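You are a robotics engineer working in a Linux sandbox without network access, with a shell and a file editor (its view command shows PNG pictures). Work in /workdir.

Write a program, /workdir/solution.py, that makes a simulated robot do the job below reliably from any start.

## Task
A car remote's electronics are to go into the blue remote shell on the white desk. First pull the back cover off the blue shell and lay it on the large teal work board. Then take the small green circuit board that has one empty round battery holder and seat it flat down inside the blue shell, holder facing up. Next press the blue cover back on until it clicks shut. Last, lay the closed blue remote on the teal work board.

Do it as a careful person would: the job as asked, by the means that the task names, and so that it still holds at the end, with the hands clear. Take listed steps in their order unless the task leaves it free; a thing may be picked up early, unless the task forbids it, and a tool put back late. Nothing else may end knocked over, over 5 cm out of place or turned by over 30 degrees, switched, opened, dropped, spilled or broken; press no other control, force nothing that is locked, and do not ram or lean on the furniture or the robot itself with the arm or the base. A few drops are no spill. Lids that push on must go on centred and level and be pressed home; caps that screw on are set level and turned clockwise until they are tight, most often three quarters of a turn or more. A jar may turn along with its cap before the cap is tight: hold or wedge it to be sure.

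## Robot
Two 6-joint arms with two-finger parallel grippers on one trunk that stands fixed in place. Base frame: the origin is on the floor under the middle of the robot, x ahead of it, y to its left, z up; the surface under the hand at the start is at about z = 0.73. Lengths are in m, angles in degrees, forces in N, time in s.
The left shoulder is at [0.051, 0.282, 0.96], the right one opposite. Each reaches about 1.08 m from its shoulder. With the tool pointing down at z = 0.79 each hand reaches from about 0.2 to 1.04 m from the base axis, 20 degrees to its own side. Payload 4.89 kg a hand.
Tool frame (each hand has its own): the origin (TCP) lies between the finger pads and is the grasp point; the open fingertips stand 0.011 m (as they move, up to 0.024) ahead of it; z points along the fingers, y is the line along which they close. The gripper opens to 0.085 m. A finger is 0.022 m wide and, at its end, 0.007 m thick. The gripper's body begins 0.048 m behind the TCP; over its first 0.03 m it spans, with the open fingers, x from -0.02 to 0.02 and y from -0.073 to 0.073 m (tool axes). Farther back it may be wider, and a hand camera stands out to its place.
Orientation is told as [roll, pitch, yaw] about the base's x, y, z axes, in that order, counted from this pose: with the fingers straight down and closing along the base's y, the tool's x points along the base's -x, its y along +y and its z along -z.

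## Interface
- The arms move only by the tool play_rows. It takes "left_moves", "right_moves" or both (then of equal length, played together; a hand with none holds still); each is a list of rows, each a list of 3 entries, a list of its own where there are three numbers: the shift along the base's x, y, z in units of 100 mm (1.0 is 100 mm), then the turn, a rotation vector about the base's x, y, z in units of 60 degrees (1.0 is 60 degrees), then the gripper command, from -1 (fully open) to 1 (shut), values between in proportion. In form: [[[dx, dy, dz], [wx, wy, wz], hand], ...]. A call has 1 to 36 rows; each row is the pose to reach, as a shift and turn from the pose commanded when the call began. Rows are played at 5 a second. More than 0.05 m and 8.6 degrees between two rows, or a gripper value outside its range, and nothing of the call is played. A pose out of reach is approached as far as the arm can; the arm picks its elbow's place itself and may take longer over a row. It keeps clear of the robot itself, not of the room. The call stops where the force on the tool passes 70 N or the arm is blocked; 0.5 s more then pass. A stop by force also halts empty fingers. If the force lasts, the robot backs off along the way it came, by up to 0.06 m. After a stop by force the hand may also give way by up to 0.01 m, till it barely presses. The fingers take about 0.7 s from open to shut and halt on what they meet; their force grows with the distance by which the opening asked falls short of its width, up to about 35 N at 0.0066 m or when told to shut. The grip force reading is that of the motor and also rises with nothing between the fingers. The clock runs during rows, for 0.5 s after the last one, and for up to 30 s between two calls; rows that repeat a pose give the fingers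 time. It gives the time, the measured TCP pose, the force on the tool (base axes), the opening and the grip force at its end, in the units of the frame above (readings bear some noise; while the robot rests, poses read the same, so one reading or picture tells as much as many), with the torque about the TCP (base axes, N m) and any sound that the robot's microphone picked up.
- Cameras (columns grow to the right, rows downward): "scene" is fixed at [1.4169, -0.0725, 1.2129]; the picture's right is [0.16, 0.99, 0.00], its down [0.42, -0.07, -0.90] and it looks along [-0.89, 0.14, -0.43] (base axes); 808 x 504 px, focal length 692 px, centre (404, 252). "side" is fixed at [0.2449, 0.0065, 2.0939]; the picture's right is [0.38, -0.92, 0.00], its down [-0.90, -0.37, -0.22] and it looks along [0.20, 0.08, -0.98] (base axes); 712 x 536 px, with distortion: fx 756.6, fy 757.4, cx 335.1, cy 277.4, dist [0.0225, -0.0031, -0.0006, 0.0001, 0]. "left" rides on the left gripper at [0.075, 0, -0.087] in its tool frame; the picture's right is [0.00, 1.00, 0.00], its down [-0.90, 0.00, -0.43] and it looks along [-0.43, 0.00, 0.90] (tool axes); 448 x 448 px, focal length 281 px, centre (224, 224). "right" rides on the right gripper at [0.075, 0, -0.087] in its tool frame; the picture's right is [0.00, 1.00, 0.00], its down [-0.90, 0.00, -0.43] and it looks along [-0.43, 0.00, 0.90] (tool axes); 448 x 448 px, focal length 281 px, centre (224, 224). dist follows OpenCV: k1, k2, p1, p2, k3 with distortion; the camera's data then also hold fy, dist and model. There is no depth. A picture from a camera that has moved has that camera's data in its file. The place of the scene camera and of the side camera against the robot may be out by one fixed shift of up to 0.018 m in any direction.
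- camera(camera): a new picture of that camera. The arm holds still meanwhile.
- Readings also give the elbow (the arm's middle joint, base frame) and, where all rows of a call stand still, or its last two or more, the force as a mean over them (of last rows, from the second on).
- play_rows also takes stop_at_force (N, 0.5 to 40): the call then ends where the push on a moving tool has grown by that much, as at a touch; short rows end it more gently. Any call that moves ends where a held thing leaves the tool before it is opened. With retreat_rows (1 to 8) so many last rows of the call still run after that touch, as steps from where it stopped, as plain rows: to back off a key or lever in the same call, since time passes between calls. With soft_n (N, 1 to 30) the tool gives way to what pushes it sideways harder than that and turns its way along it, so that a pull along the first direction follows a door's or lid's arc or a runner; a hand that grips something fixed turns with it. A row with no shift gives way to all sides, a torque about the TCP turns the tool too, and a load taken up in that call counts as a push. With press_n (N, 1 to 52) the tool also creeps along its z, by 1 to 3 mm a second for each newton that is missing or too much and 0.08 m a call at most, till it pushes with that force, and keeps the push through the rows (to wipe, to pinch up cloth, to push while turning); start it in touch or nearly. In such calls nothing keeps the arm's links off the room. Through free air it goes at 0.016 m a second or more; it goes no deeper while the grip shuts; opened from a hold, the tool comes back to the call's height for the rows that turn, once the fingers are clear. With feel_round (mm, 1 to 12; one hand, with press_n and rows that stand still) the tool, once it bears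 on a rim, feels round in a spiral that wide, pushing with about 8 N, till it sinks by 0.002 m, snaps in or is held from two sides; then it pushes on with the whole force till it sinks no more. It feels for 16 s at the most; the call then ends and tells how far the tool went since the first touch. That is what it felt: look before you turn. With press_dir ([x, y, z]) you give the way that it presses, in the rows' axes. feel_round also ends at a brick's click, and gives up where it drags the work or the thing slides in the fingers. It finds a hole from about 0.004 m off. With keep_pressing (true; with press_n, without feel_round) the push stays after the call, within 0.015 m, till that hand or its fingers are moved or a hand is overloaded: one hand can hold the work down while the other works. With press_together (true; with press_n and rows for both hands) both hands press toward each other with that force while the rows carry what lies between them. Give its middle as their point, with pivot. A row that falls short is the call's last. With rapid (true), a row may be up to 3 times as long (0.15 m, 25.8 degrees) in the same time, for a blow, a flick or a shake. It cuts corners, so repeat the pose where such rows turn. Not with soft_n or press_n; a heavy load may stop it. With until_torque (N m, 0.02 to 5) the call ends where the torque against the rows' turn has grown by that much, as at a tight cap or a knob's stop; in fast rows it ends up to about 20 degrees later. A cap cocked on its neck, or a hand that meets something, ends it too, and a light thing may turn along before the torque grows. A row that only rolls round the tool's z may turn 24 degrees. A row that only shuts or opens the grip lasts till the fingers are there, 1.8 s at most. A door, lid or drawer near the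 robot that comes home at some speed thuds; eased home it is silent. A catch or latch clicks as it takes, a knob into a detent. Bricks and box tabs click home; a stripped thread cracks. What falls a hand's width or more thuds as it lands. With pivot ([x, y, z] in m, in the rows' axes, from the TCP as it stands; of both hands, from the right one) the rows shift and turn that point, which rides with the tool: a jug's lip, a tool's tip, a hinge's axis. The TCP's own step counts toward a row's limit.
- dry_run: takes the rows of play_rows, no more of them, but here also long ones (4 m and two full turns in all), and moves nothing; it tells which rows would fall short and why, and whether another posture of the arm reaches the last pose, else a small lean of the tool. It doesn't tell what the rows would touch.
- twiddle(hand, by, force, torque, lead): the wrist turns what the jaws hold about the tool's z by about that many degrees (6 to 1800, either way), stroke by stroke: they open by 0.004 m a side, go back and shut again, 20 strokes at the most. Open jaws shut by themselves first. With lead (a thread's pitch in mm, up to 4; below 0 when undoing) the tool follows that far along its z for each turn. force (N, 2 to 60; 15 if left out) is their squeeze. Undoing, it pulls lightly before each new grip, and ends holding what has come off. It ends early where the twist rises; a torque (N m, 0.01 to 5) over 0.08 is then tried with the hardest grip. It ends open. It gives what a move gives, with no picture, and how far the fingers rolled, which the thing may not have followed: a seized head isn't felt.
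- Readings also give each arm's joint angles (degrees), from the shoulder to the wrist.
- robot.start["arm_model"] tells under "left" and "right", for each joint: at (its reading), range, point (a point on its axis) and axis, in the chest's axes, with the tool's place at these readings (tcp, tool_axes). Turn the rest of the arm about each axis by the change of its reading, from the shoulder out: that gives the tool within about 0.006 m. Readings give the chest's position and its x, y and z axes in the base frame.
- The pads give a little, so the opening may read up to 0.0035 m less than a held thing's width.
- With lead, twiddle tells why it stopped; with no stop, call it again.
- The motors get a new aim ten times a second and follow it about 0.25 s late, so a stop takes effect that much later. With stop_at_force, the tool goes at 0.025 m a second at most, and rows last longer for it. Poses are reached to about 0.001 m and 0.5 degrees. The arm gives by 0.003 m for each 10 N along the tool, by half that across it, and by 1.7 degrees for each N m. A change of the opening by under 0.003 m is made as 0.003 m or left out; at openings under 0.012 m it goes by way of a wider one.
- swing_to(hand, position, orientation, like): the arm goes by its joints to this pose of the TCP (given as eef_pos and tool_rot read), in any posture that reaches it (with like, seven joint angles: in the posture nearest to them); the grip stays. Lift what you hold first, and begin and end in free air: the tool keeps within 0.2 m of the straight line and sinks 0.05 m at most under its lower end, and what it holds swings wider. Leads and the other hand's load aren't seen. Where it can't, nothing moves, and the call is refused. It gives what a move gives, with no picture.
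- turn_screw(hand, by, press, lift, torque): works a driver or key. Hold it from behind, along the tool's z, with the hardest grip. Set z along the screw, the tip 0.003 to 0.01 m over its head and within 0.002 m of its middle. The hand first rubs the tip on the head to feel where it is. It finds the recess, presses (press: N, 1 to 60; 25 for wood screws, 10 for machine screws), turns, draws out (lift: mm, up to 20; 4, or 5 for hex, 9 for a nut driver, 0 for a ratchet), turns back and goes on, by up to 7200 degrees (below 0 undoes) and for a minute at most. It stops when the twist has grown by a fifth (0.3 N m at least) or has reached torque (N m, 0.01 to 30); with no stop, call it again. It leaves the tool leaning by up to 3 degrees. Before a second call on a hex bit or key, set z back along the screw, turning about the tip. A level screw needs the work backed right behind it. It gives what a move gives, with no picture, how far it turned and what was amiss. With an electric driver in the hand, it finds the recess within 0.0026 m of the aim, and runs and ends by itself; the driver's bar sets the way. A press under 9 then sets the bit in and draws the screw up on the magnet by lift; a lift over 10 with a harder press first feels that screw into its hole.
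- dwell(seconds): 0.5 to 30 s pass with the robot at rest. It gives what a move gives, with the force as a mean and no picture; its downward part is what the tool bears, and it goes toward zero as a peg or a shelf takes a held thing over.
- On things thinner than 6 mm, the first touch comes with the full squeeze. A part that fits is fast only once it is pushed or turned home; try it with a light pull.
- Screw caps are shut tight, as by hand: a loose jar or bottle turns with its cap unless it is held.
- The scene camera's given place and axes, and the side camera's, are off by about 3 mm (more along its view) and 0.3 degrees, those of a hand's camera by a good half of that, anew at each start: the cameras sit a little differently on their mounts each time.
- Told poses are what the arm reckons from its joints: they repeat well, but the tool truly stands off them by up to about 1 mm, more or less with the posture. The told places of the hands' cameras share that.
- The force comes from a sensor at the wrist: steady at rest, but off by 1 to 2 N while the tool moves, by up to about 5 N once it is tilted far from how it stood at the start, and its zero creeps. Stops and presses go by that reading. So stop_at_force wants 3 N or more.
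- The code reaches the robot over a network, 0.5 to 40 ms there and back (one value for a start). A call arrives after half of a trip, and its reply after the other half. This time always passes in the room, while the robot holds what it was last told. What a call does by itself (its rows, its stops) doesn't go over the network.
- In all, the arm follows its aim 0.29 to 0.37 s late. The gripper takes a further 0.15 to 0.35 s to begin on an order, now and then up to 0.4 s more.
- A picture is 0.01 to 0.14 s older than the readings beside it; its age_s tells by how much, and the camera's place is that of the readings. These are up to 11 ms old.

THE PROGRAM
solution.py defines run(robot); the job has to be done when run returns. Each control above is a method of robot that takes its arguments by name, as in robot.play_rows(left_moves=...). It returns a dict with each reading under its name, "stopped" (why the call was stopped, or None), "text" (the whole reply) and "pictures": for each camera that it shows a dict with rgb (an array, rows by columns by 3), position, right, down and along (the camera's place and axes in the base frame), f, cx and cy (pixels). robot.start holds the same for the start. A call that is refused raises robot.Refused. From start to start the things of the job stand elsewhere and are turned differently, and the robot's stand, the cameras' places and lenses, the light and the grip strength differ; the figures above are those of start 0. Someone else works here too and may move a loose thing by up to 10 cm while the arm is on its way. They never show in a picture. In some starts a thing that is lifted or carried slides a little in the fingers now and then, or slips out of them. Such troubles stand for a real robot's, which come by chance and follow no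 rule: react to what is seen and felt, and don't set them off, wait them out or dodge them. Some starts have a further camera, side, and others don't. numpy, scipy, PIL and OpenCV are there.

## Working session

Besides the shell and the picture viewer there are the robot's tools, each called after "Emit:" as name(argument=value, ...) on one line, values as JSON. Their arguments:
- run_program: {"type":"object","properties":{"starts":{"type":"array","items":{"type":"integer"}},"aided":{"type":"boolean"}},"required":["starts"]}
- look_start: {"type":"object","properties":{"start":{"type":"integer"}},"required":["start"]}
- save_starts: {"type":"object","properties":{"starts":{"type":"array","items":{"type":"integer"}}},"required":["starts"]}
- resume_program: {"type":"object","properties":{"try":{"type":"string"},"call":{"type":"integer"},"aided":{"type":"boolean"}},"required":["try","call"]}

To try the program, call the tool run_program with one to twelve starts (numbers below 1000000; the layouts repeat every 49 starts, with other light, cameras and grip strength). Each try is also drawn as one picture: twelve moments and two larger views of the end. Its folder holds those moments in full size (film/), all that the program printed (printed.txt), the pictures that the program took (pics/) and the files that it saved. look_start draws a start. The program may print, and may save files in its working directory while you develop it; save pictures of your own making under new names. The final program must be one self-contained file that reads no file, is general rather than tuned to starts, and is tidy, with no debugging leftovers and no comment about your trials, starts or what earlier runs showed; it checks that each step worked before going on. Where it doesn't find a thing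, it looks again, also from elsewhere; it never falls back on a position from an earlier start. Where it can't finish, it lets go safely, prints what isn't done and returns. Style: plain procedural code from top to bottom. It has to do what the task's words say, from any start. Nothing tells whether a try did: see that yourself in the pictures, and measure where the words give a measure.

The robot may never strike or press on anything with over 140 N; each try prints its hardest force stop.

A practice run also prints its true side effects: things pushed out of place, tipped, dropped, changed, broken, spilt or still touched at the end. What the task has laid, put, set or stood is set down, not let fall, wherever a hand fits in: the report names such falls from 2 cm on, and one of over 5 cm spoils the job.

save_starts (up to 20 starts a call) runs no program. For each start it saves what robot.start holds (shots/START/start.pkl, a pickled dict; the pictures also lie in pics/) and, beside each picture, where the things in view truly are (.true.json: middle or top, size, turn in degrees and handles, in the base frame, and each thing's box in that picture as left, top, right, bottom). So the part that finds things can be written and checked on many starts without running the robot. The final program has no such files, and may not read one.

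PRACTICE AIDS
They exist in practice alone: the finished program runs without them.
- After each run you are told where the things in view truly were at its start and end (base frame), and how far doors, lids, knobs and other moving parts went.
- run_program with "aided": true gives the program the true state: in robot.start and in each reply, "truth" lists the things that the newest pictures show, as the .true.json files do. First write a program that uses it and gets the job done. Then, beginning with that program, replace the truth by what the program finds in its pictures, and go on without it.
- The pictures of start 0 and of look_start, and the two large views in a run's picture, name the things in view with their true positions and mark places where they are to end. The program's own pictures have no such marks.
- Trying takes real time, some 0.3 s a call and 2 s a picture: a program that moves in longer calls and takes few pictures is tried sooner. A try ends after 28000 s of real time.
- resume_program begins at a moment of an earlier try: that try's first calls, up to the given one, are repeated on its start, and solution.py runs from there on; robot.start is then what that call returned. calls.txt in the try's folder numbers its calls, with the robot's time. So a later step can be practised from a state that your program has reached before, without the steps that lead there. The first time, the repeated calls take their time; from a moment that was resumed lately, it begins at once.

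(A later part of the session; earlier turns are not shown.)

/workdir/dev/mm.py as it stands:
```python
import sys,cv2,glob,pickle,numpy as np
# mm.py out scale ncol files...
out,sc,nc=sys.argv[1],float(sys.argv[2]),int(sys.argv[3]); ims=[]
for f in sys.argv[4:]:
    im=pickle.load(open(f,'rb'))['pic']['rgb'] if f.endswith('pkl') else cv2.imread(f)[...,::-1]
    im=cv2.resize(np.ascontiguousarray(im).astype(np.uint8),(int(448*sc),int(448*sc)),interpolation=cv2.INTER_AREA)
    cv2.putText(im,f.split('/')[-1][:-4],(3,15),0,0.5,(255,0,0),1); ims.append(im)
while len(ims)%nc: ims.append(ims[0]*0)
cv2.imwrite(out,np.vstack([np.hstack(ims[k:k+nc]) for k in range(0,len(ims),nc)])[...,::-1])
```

Emit:
run_program(starts=[17,4,6,7], aided=true)

```text
start 17: the program ran to its end; ended at 398 s after 284 calls; force stops 0; side effects: none; picture: runs/023_start17/film.png
truly, at the start (base frame, m): new remote shell middle [0.637, -0.09, 0.735], turned -180.0 degrees; work board middle [0.65, 0.17, 0.736], turned -168.0 degrees; grey remote's circuit board middle [0.846, -0.291, 0.732], turned -78.0 degrees; blue remote's front shell top [0.63, -0.09, 0.736], turned -180.0 degrees; cell tester button middle [0.721, -0.365, 0.755], slid to -0.0 (shut 0.0, open 0.002); coin cell middle [0.592, -0.375, 0.736], turned -90.0 degrees; coin cell middle [0.589, -0.345, 0.736], turned -90.0 degrees; cell tray middle [0.59, -0.345, 0.733], turned 90.0 degrees; coin cell middle [0.592, -0.315, 0.736], turned -90.0 degrees; remote shell middle [0.657, -0.469, 0.741], turned 176.0 degrees; cell tester middle [0.715, -0.365, 0.742], turned -90.0 degrees; small plastic bag middle [0.613, 0.215, 0.744]; signal tester button middle [0.736, -0.275, 0.755], slid to -0.0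 (shut 0.0, open 0.002); remote shell middle [0.657, -0.527, 0.741], turned 1.0 degrees; signal tester middle [0.73, -0.275, 0.741], turned -90.0 degrees; remote shell middle [0.743, -0.469, 0.741], turned 3.0 degrees
truly, at the end (base frame, m): new remote shell middle [0.607, -0.161, 0.735], turned 164.0 degrees; work board middle [0.65, 0.17, 0.736], turned -168.0 degrees; grey remote's circuit board middle [0.846, -0.291, 0.732], turned -78.0 degrees; blue remote's front shell top [0.601, -0.159, 0.736], turned 164.0 degrees; small plastic bag middle [0.608, 0.298, 0.744]; open plastic bag middle [0.6, 0.405, 0.777]; small plastic bag middle [0.613, 0.215, 0.744]; coin cell middle [0.592, -0.375, 0.736], turned -90.0 degrees; coin cell middle [0.589, -0.345, 0.736], turned -90.0 degrees; cell tray middle [0.59, -0.345, 0.733], turned 90.0 degrees; coin cell middle [0.592, -0.315, 0.736], turned -90.0 degrees; remote shell middle [0.657, -0.469, 0.741], turned 176.0 degrees; spares box latch middle [0.608, -0.585, 0.757], turned to -0.0 degrees (shut 0.0, open 80.0); remote shell middle [0.657, -0.527, 0.741], turned 1.0 degrees; cell tester button middle [0.721, -0.365, 0.755], slid to -0.0 (shut 0.0, open 0.002); cell tester middle [0.715, -0.365, 0.742], turned -90.0 degrees
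truly, parts that move: cell tester button slides from 0 (shut) to 2 (open) mm: -0 at the start, -0 to -0 on the way, -0 at the end; signal tester button slides from 0 (shut) to 2 (open) mm: -0 at the start, -0 to -0 on the way, -0 at the end; spares box latch turns from 0 (shut) to 80 (open) degrees: -0 at the start, -0 to -0 on the way, -0 at the end; spares box lid turns from 0 (shut) to 175 (open) degrees: -0 at the start, -0 to -0 on the way, -0 at the end
Setback: the cover is not to be seen
Setback: the cover is not to be seen
Setback: the cover is not to be seen
Setback: the cover is not to be seen
Setback: the cover is not to be seen
Not done: lay the cover on the work board; set the shell down; seat th

start 4: the program ran to its end; ended at 654 s after 513 calls; force stops 0; side effects: none; picture: runs/023_start4/film.png
truly, at the start (base frame, m): new remote shell middle [0.537, -0.09, 0.735], turned -180.0 degrees; work board middle [0.584, 0.202, 0.736], turned 83.0 degrees; grey remote's circuit board middle [0.49, -0.211, 0.732], turned 61.0 degrees; blue remote's front shell top [0.53, -0.09, 0.736], turned -180.0 degrees; cell tester button middle [0.621, -0.365, 0.755], slid to -0.0 (shut 0.0, open 0.002); signal tester button middle [0.636, -0.275, 0.755], slid to -0.0 (shut 0.0, open 0.002); cell tester middle [0.615, -0.365, 0.742], turned -90.0 degrees; signal tester middle [0.63, -0.275, 0.741], turned -90.0 degrees; coin cell middle [0.492, -0.315, 0.736], turned -90.0 degrees; small plastic bag middle [0.513, 0.215, 0.744]; coin cell middle [0.489, -0.345, 0.736], turned -90.0 degrees; cell tray middle [0.49, -0.345, 0.733], turned 90.0 degrees; coin cell middle [0.492, -0.375, 0.736], turned -90.0 degrees; used cell pot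 middle [0.722, -0.39, 0.753], turned -90.0 degrees; bag of spare parts middle [0.702, 0.379, 0.771]; remote shell middle [0.557, -0.469, 0.741], turned 176.0 degrees
truly, at the end (base frame, m): new remote shell middle [0.538, -0.133, 0.735], turned 136.0 degrees; work board middle [0.584, 0.202, 0.736], turned 83.0 degrees; grey remote's circuit board middle [0.49, -0.211, 0.732], turned 61.0 degrees; blue remote's front shell top [0.533, -0.129, 0.736], turned 136.0 degrees; open plastic bag middle [0.5, 0.405, 0.789]; small plastic bag middle [0.508, 0.298, 0.744]; small plastic bag middle [0.513, 0.215, 0.744]; coin cell middle [0.492, -0.375, 0.736], turned -90.0 degrees; remote shell middle [0.557, -0.469, 0.741], turned 176.0 degrees; coin cell middle [0.489, -0.345, 0.736], turned -90.0 degrees; cell tray middle [0.49, -0.345, 0.733], turned 90.0 degrees; cell tester button middle [0.621, -0.365, 0.755], slid to -0.0 (shut 0.0, open 0.002); coin cell middle [0.492, -0.315, 0.736], turned -90.0 degrees; remote shell middle [0.557, -0.527, 0.741], turned 1.0 degrees; cell tester middle [0.615, -0.365, 0.742], turned -90.0 degrees; spares box latch middle [0.508, -0.585, 0.757], turned to -0.0 degrees (shut 0.0, open 80.0)
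truly, parts that move: cell tester button slides from 0 (shut) to 2 (open) mm: -0 at the start, -0 to -0 on the way, -0 at the end; signal tester button slides from 0 (shut) to 2 (open) mm: -0 at the start, -0 to -0 on the way, -0 at the end; spares box latch turns from 0 (shut) to 80 (open) degrees: -0 at the start, -0 to -0 on the way, -0 at the end; spares box lid turns from 0 (shut) to 175 (open) degrees: -0 at the start, -0 to -0 on the way, -0 at the end; grey remote cell clip slides from 0 (shut) to 3 (open) mm: -0 at the start, -0 to -0 on the way, -0 at the end
Setback: the cover is not to be seen
Setback: the cover is not to be seen
Setback: the cover is not to be seen
Setback: the cover is not to be seen
Setback: the cover is not to be seen
Not done: lay the cover on the work board; set the shell down; seat th

start 6: the program ran to its end; ended at 354 s after 229 calls; force stops 0; side effects: work board was pushed out of place; stock bag was pushed out of place; parts bag was pushed out of place; parts bag was pushed out of place; open bag was pushed out of place; picture: runs/023_start6/film.png
truly, at the start (base frame, m): new remote shell middle [0.537, -0.14, 0.735], turned -180.0 degrees; work board middle [0.573, 0.188, 0.736], turned -180.0 degrees; grey remote's circuit board middle [0.47, -0.063, 0.732], turned 1.0 degrees; blue remote's front shell top [0.53, -0.14, 0.736], turned -180.0 degrees; bag of spare parts middle [0.7, 0.328, 0.772]; open plastic bag middle [0.5, 0.357, 0.789]; small plastic bag middle [0.508, 0.248, 0.744]; signal tester button middle [0.636, -0.325, 0.755], slid to -0.0 (shut 0.0, open 0.002); small plastic bag middle [0.513, 0.165, 0.744]; signal tester middle [0.63, -0.325, 0.741], turned -90.0 degrees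; cell tester button middle [0.621, -0.415, 0.755], slid to -0.0 (shut 0.0, open 0.002); plastic job tag middle [0.632, -0.23, 0.731], turned -94.0 degrees; coin cell middle [0.492, -0.365, 0.736], turned -90.0 degrees; cell tester middle [0.615, -0.415, 0.742], turned -90.0 degrees; coin cell middle [0.489, -0.395, 0.736], turned -90.0 degrees; plastic job tag middle [0.679, -0.218, 0.731], turned -87.0 degrees
truly, at the end (base frame, m): new remote shell middle [0.616, -0.138, 0.735], turned -145.0 degrees; work board middle [0.552, 0.076, 0.736], turned -167.0 degrees; grey remote's circuit board middle [0.487, -0.134, 0.732], turned 5.0 degrees; blue remote's front shell top [0.611, -0.142, 0.736], turned -145.0 degrees; open plastic bag middle [0.443, 0.228, 0.789]; coin cell middle [0.492, -0.425, 0.736], turned -90.0 degrees; coin cell middle [0.489, -0.395, 0.736], turned -90.0 degrees; bag of spare parts middle [0.645, 0.241, 0.772]; cell tray middle [0.49, -0.395, 0.733], turned 90.0 degrees; coin cell middle [0.492, -0.365, 0.736], turned -90.0 degrees; cell tester button middle [0.621, -0.415, 0.755], slid to -0.0 (shut 0.0, open 0.002); remote shell middle [0.557, -0.519, 0.741], turned 176.0 degrees; cell tester middle [0.615, -0.415, 0.742], turned -90.0 degrees; signal tester button middle [0.636, -0.325, 0.755], slid to -0.0 (shut 0.0, open 0.002); signal tester middle [0.63, -0.325, 0.741], turned -90.0 degrees; small plastic bag middle [0.474, 0.121, 0.744]
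truly, parts that move: signal tester button slides from 0 (shut) to 2 (open) mm: -0 at the start, -0 to -0 on the way, -0 at the end; cell tester button slides from 0 (shut) to 2 (open) mm: -0 at the start, -0 to -0 on the way, -0 at the end; grey remote cell clip slides from 0 (shut) to 3 (open) mm: -0 at the start, -0 to -0 on the way, -0 at the end
Setback: the fingers have no proper hold of the cover
Setback: stopped in row 3 (left hand): the held thing left the tool; t
Setback: the fingers have no proper hold of the cover
Setback: stopped in row 3 (left hand): the held thing left the tool; t
Setback: the fingers have no proper hold of the cover
Setback: stopped in row 3 (left hand): the held thing left the tool; t
Setback: the fingers have no proper hold of the cover
Setback: stopped in row 3 (left hand): the held thing left the tool; t
Setback: the fingers have no proper hold of the cover
Setback: stopped in row 3 (left hand): the held thing left the tool; t
Not done: lay the cover on the work board; set the shell down; seat th

start 7: the program ran to its end; ended at 345 s after 222 calls; force stops 0; side effects: work board was pushed out of place; parts bag was pushed out of place; parts bag was pushed out of place; picture: runs/023_start7/film.png
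truly, at the start (base frame, m): new remote shell middle [0.587, -0.09, 0.735], turned -180.0 degrees; work board middle [0.496, 0.18, 0.736], turned 176.0 degrees; grey remote's circuit board middle [0.558, -0.224, 0.732], turned -123.0 degrees; blue remote's front shell top [0.58, -0.09, 0.736], turned -180.0 degrees; signal tester button middle [0.686, -0.275, 0.755], slid to -0.0 (shut 0.0, open 0.002); coin cell middle [0.542, -0.315, 0.736], turned -90.0 degrees; signal tester middle [0.68, -0.275, 0.741], turned -90.0 degrees; small plastic bag middle [0.563, 0.215, 0.744]; coin cell middle [0.539, -0.345, 0.736], turned -90.0 degrees; cell tray middle [0.54, -0.345, 0.733], turned 90.0 degrees; cell tester button middle [0.671, -0.365, 0.755], slid to -0.0 (shut 0.0, open 0.002); bag of spare parts middle [0.751, 0.379, 0.763]; plastic job tag middle [0.682, -0.18, 0.731], turned -94.0 degrees; coin cell middle [0.542, -0.375, 0.736], turned -90.0 degrees; small plastic bag middle [0.558, 0.298, 0.744]; cell tester middle [0.665, -0.365, 0.742], turned -90.0 degrees
truly, at the end (base frame, m): new remote shell middle [0.626, -0.158, 0.735], turned -175.0 degrees; work board middle [0.495, 0.041, 0.736], turned 178.0 degrees; grey remote's circuit board middle [0.558, -0.224, 0.732], turned -123.0 degrees; blue remote's front shell top [0.62, -0.159, 0.736], turned -175.0 degrees; open plastic bag middle [0.55, 0.405, 0.777]; coin cell middle [0.542, -0.375, 0.736], turned -90.0 degrees; coin cell middle [0.539, -0.345, 0.736], turned -90.0 degrees; cell tray middle [0.54, -0.345, 0.733], turned 90.0 degrees; remote shell middle [0.607, -0.469, 0.741], turned 176.0 degrees; small plastic bag middle [0.551, 0.163, 0.744]; coin cell middle [0.542, -0.315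, 0.736], turned -90.0 degrees; remote shell middle [0.607, -0.527, 0.741], turned 1.0 degrees; spares box latch middle [0.557, -0.585, 0.757], turned to -0.0 degrees (shut 0.0, open 80.0); cell tester button middle [0.671, -0.365, 0.755], slid to -0.0 (shut 0.0, open 0.002); cell tester middle [0.665, -0.365, 0.742], turned -90.0 degrees; spares box lid middle [0.65, -0.585, 0.766], turned to -0.0 degrees (shut 0.0, open 175.0)
truly, parts that move: signal tester button slides from 0 (shut) to 2 (open) mm: -0 at the start, -0 to -0 on the way, -0 at the end; cell tester button slides from 0 (shut) to 2 (open) mm: -0 at the start, -0 to -0 on the way, -0 at the end; spares box latch turns from 0 (shut) to 80 (open) degrees: -0 at the start, -0 to -0 on the way, -0 at the end; spares box lid turns from 0 (shut) to 175 (open) degrees: -0 at the start, -0 to -0 on the way, -0 at the end; grey remote cell clip slides from 0 (shut) to 3 (open) mm: -0 at the start, -0 to -0 on the way, -0 at the end
Setback: the fingers have no proper hold of the cover
Setback: the fingers have no proper hold of the cover
Setback: stopped in row 3 (left hand): the held thing left the tool; t
Setback: stopped in row 3 (left hand): the held thing left the tool; t
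Setback: the fingers have no proper hold of the cover
Setback: the fingers have no proper hold of the cover
Setback: stopped in row 3 (left hand): the held thing left the tool; t
Setback: the fingers have no proper hold of the cover
Setback: stopped in row 3 (left hand): the held thing left the tool; t
Not done: lay the cover on the work board; set the shell down; seat th
```

```bash
cd /workdir/runs; for s in 17 4 6 7; do echo "== $s"; grep -vE "not measured|not to be seen|Setback: drop|free|held cover" 023_start$s/log.txt | head -$([ $s = 4 ] && echo 22 || echo 11) | cut -c1-165; done; pick(){ ls 023_start$1/pics/*left.png | sed -n "$2p"; }; python3 ../dev/mm.py ../dev/v.png 0.85 4 $(ls 023_start17/pics/*left.png | tail -4 | head -2) $(ls 023_start4/pics/*left.png | tail -5 | head -2) $(pick 6 $(( $(grep -m1 "no proper" 023_start6/log.txt | sed 's/.* p\([0-9]*\) .*/\1/') ))) $(pick 6 $(( $(grep -m1 "no proper" 023_start6/log.txt | sed 's/.* p\([0-9]*\) .*/\1/') + 1 ))) $(pick 7 $(( $(grep -m1 "no proper" 023_start7/log.txt | sed 's/.* p\([0-9]*\) .*/\1/') ))) $(pick 7 $(( $(grep -m1 "no proper" 023_start7/log.txt | sed 's/.* p\([0-9]*\) .*/\1/') + 1 )))
```

```text
== 17
23 p8 grasp cover [630.4 -89.6 727.2 179.9] err [ 0.4  0.4 -3.1 -0.1] tilt 0 shift [-0.5  1.5  0. ]
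40 p9 picked cover [630.2 -89.2 760.1 179.9] err [ 0.2  0.8  0.8 -0.1] tilt 0 w 39.7
59 p10 ['heard: pop'] {} F [1.4, -0.3, -9.1]
63 p10 DROP cover open [594.7 -41.9 799.5] cover [618.  -78.  759.3 125. ] 1 pcb [ 846. -291.  730.  -78.] 0 shell [629. -91. 759. 125.] 1
92 p11 DROP shell open [ 560.3 -166.3  782.9] cover [ 569.  -160.   732.3  161. ] 7 pcb [ 846. -291.  730.  -78.] 0 shell [ 601. -159.  730.  164.] 0
398 p122 ** Not done: lay the cover on the work board; set the shell down; seat the circuit board; press the cover on; lay the remote on the work board
== 4
23 p8 grasp cover [530.7 -90.1 729.3 179.9] err [ 0.7 -0.1 -1.  -0.1] tilt 0 shift [ 0.4 -1.6  0. ]
40 p9 picked cover [530.1 -89.9 759.7 179.9] err [ 0.1 -0.9  0.4 -0.1] tilt 0 w 39.5
58 p10 ['heard: pop'] {} F [2.6, 1.8, -8.4]
64 p10 DROP cover open [515.9   1.  801.2] cover [501.  -34.  766.3 136. ] 25 pcb [ 490. -211.  730.   61.] 0 shell [530. -87. 760. 125.] 0
93 p11 DROP shell open [ 490.1 -118.4  784.2] cover [502.  -36.  738.3 145. ] 15 pcb [ 490. -211.  730.   61.] 0 shell [ 533. -129.  730.  136.] 0
654 p236 ** Not done: lay the cover on the work board; set the shell down; seat the circuit board; press the cover on; lay the remote on the work board
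== 6
23 p8 grasp cover [ 529.5 -138.6  733.   179.9] err [-0.5  1.4  2.7 -0.1] tilt 0 shift [0.4 0.4 0. ]
41 p9 picked cover [ 529.4 -138.4  760.   179.9] err [-0.6  0.6 -0.3 -0.1] tilt 0 w 39.6
44 p9 DROP cover  [ 521.9 -132.9  792.7] cover [ 528.  -138.   730.3  172. ] 0 pcb [470. -63. 730.   1.] 0 shell [ 528. -138.  730.  172.] 0
68 p17 grasp cover [ 527.6 -136.7  730.   172.1] err [-0.4  1.3 -0.3  0.1] tilt 0 shift [ 0.4  0.3 -3.2]
85 p18 picked cover [ 527.4 -136.6  759.5  172.1] err [-0.6  0.4 -0.8  0.1] tilt 0 w 39.6
103 p19 ['heard: pop'] {} F [1.7, -1.5, -11.5]
110 p19 DROP cover open [568.   19.3 800.8] cover [563.  -13.  721.3 165. ] 0 pcb [470. -63. 730.   1.] 0 shell [ 530. -140.  761.  125.] 0
138 p20 DROP shell open [ 579.8 -116.8  784.4] cover [563.  -13.  721.3 165. ] 0 pcb [470. -63. 730.   1.] 0 shell [ 600. -116.  730. -177.] 0
162 p28 grasp cover [562.3 -11.7 720.3 165.4] err [-0.7  1.3 -1.   0.4] tilt 0 shift [ 0.2  0.1 -3.6]
177 p28 ** Setback: the fingers have no proper hold of the cover
180 p28 ** Setback: stopped in row 3 (left hand): the held thing left the tool; the commanded pose is now the measured one
== 7
23 p8 grasp cover [ 580.5  -89.9  728.7 -179.9] err [ 0.5  0.1 -1.6  0.1] tilt 0 shift [-0.4  0.1  0. ]
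40 p9 picked cover [ 580.5  -90.   760.  -179.9] err [ 0.5 -0.  -0.3  0.1] tilt 0 w 39.5
60 p10 ['heard: pop'] {} F [2.2, -1.3, -15.9]
66 p10 DROP cover open [564.   27.4 799.7] cover [549.  -28.  721.3 162. ] 0 pcb [ 558. -224.  730. -123.] 0 shell [580. -91. 760. 125.] 1
94 p11 DROP shell open [613.4 -94.7 783.8] cover [549.  -28.  721.3 162. ] 0 pcb [ 558. -224.  730. -123.] 0 shell [ 617. -121.  730.  131.] 0
118 p19 grasp cover [549.4 -28.4 720.3 161.8] err [ 0.4 -0.4 -1.  -0.2] tilt 0 shift [-0.8 -0.   1. ]
132 p19 ** Setback: the fingers have no proper hold of the cover
156 p27 grasp cover [548.3 -45.1 721.6 177.9] err [ 0.3 -0.1  0.3 -0.1] tilt 0 shift [-0.6 -0.2  1.5]
171 p27 ** Setback: the fingers have no proper hold of the cover
174 p27 ** Setback: stopped in row 3 (left hand): the held thing left the tool; the commanded pose is now the measured one
198 p35 grasp cover [ 549.1  -66.6  720.2 -177.2] err [ 0.1  0.4 -1.1 -0.2] tilt 0 shift [-0.7 -0.1  0.5]
```

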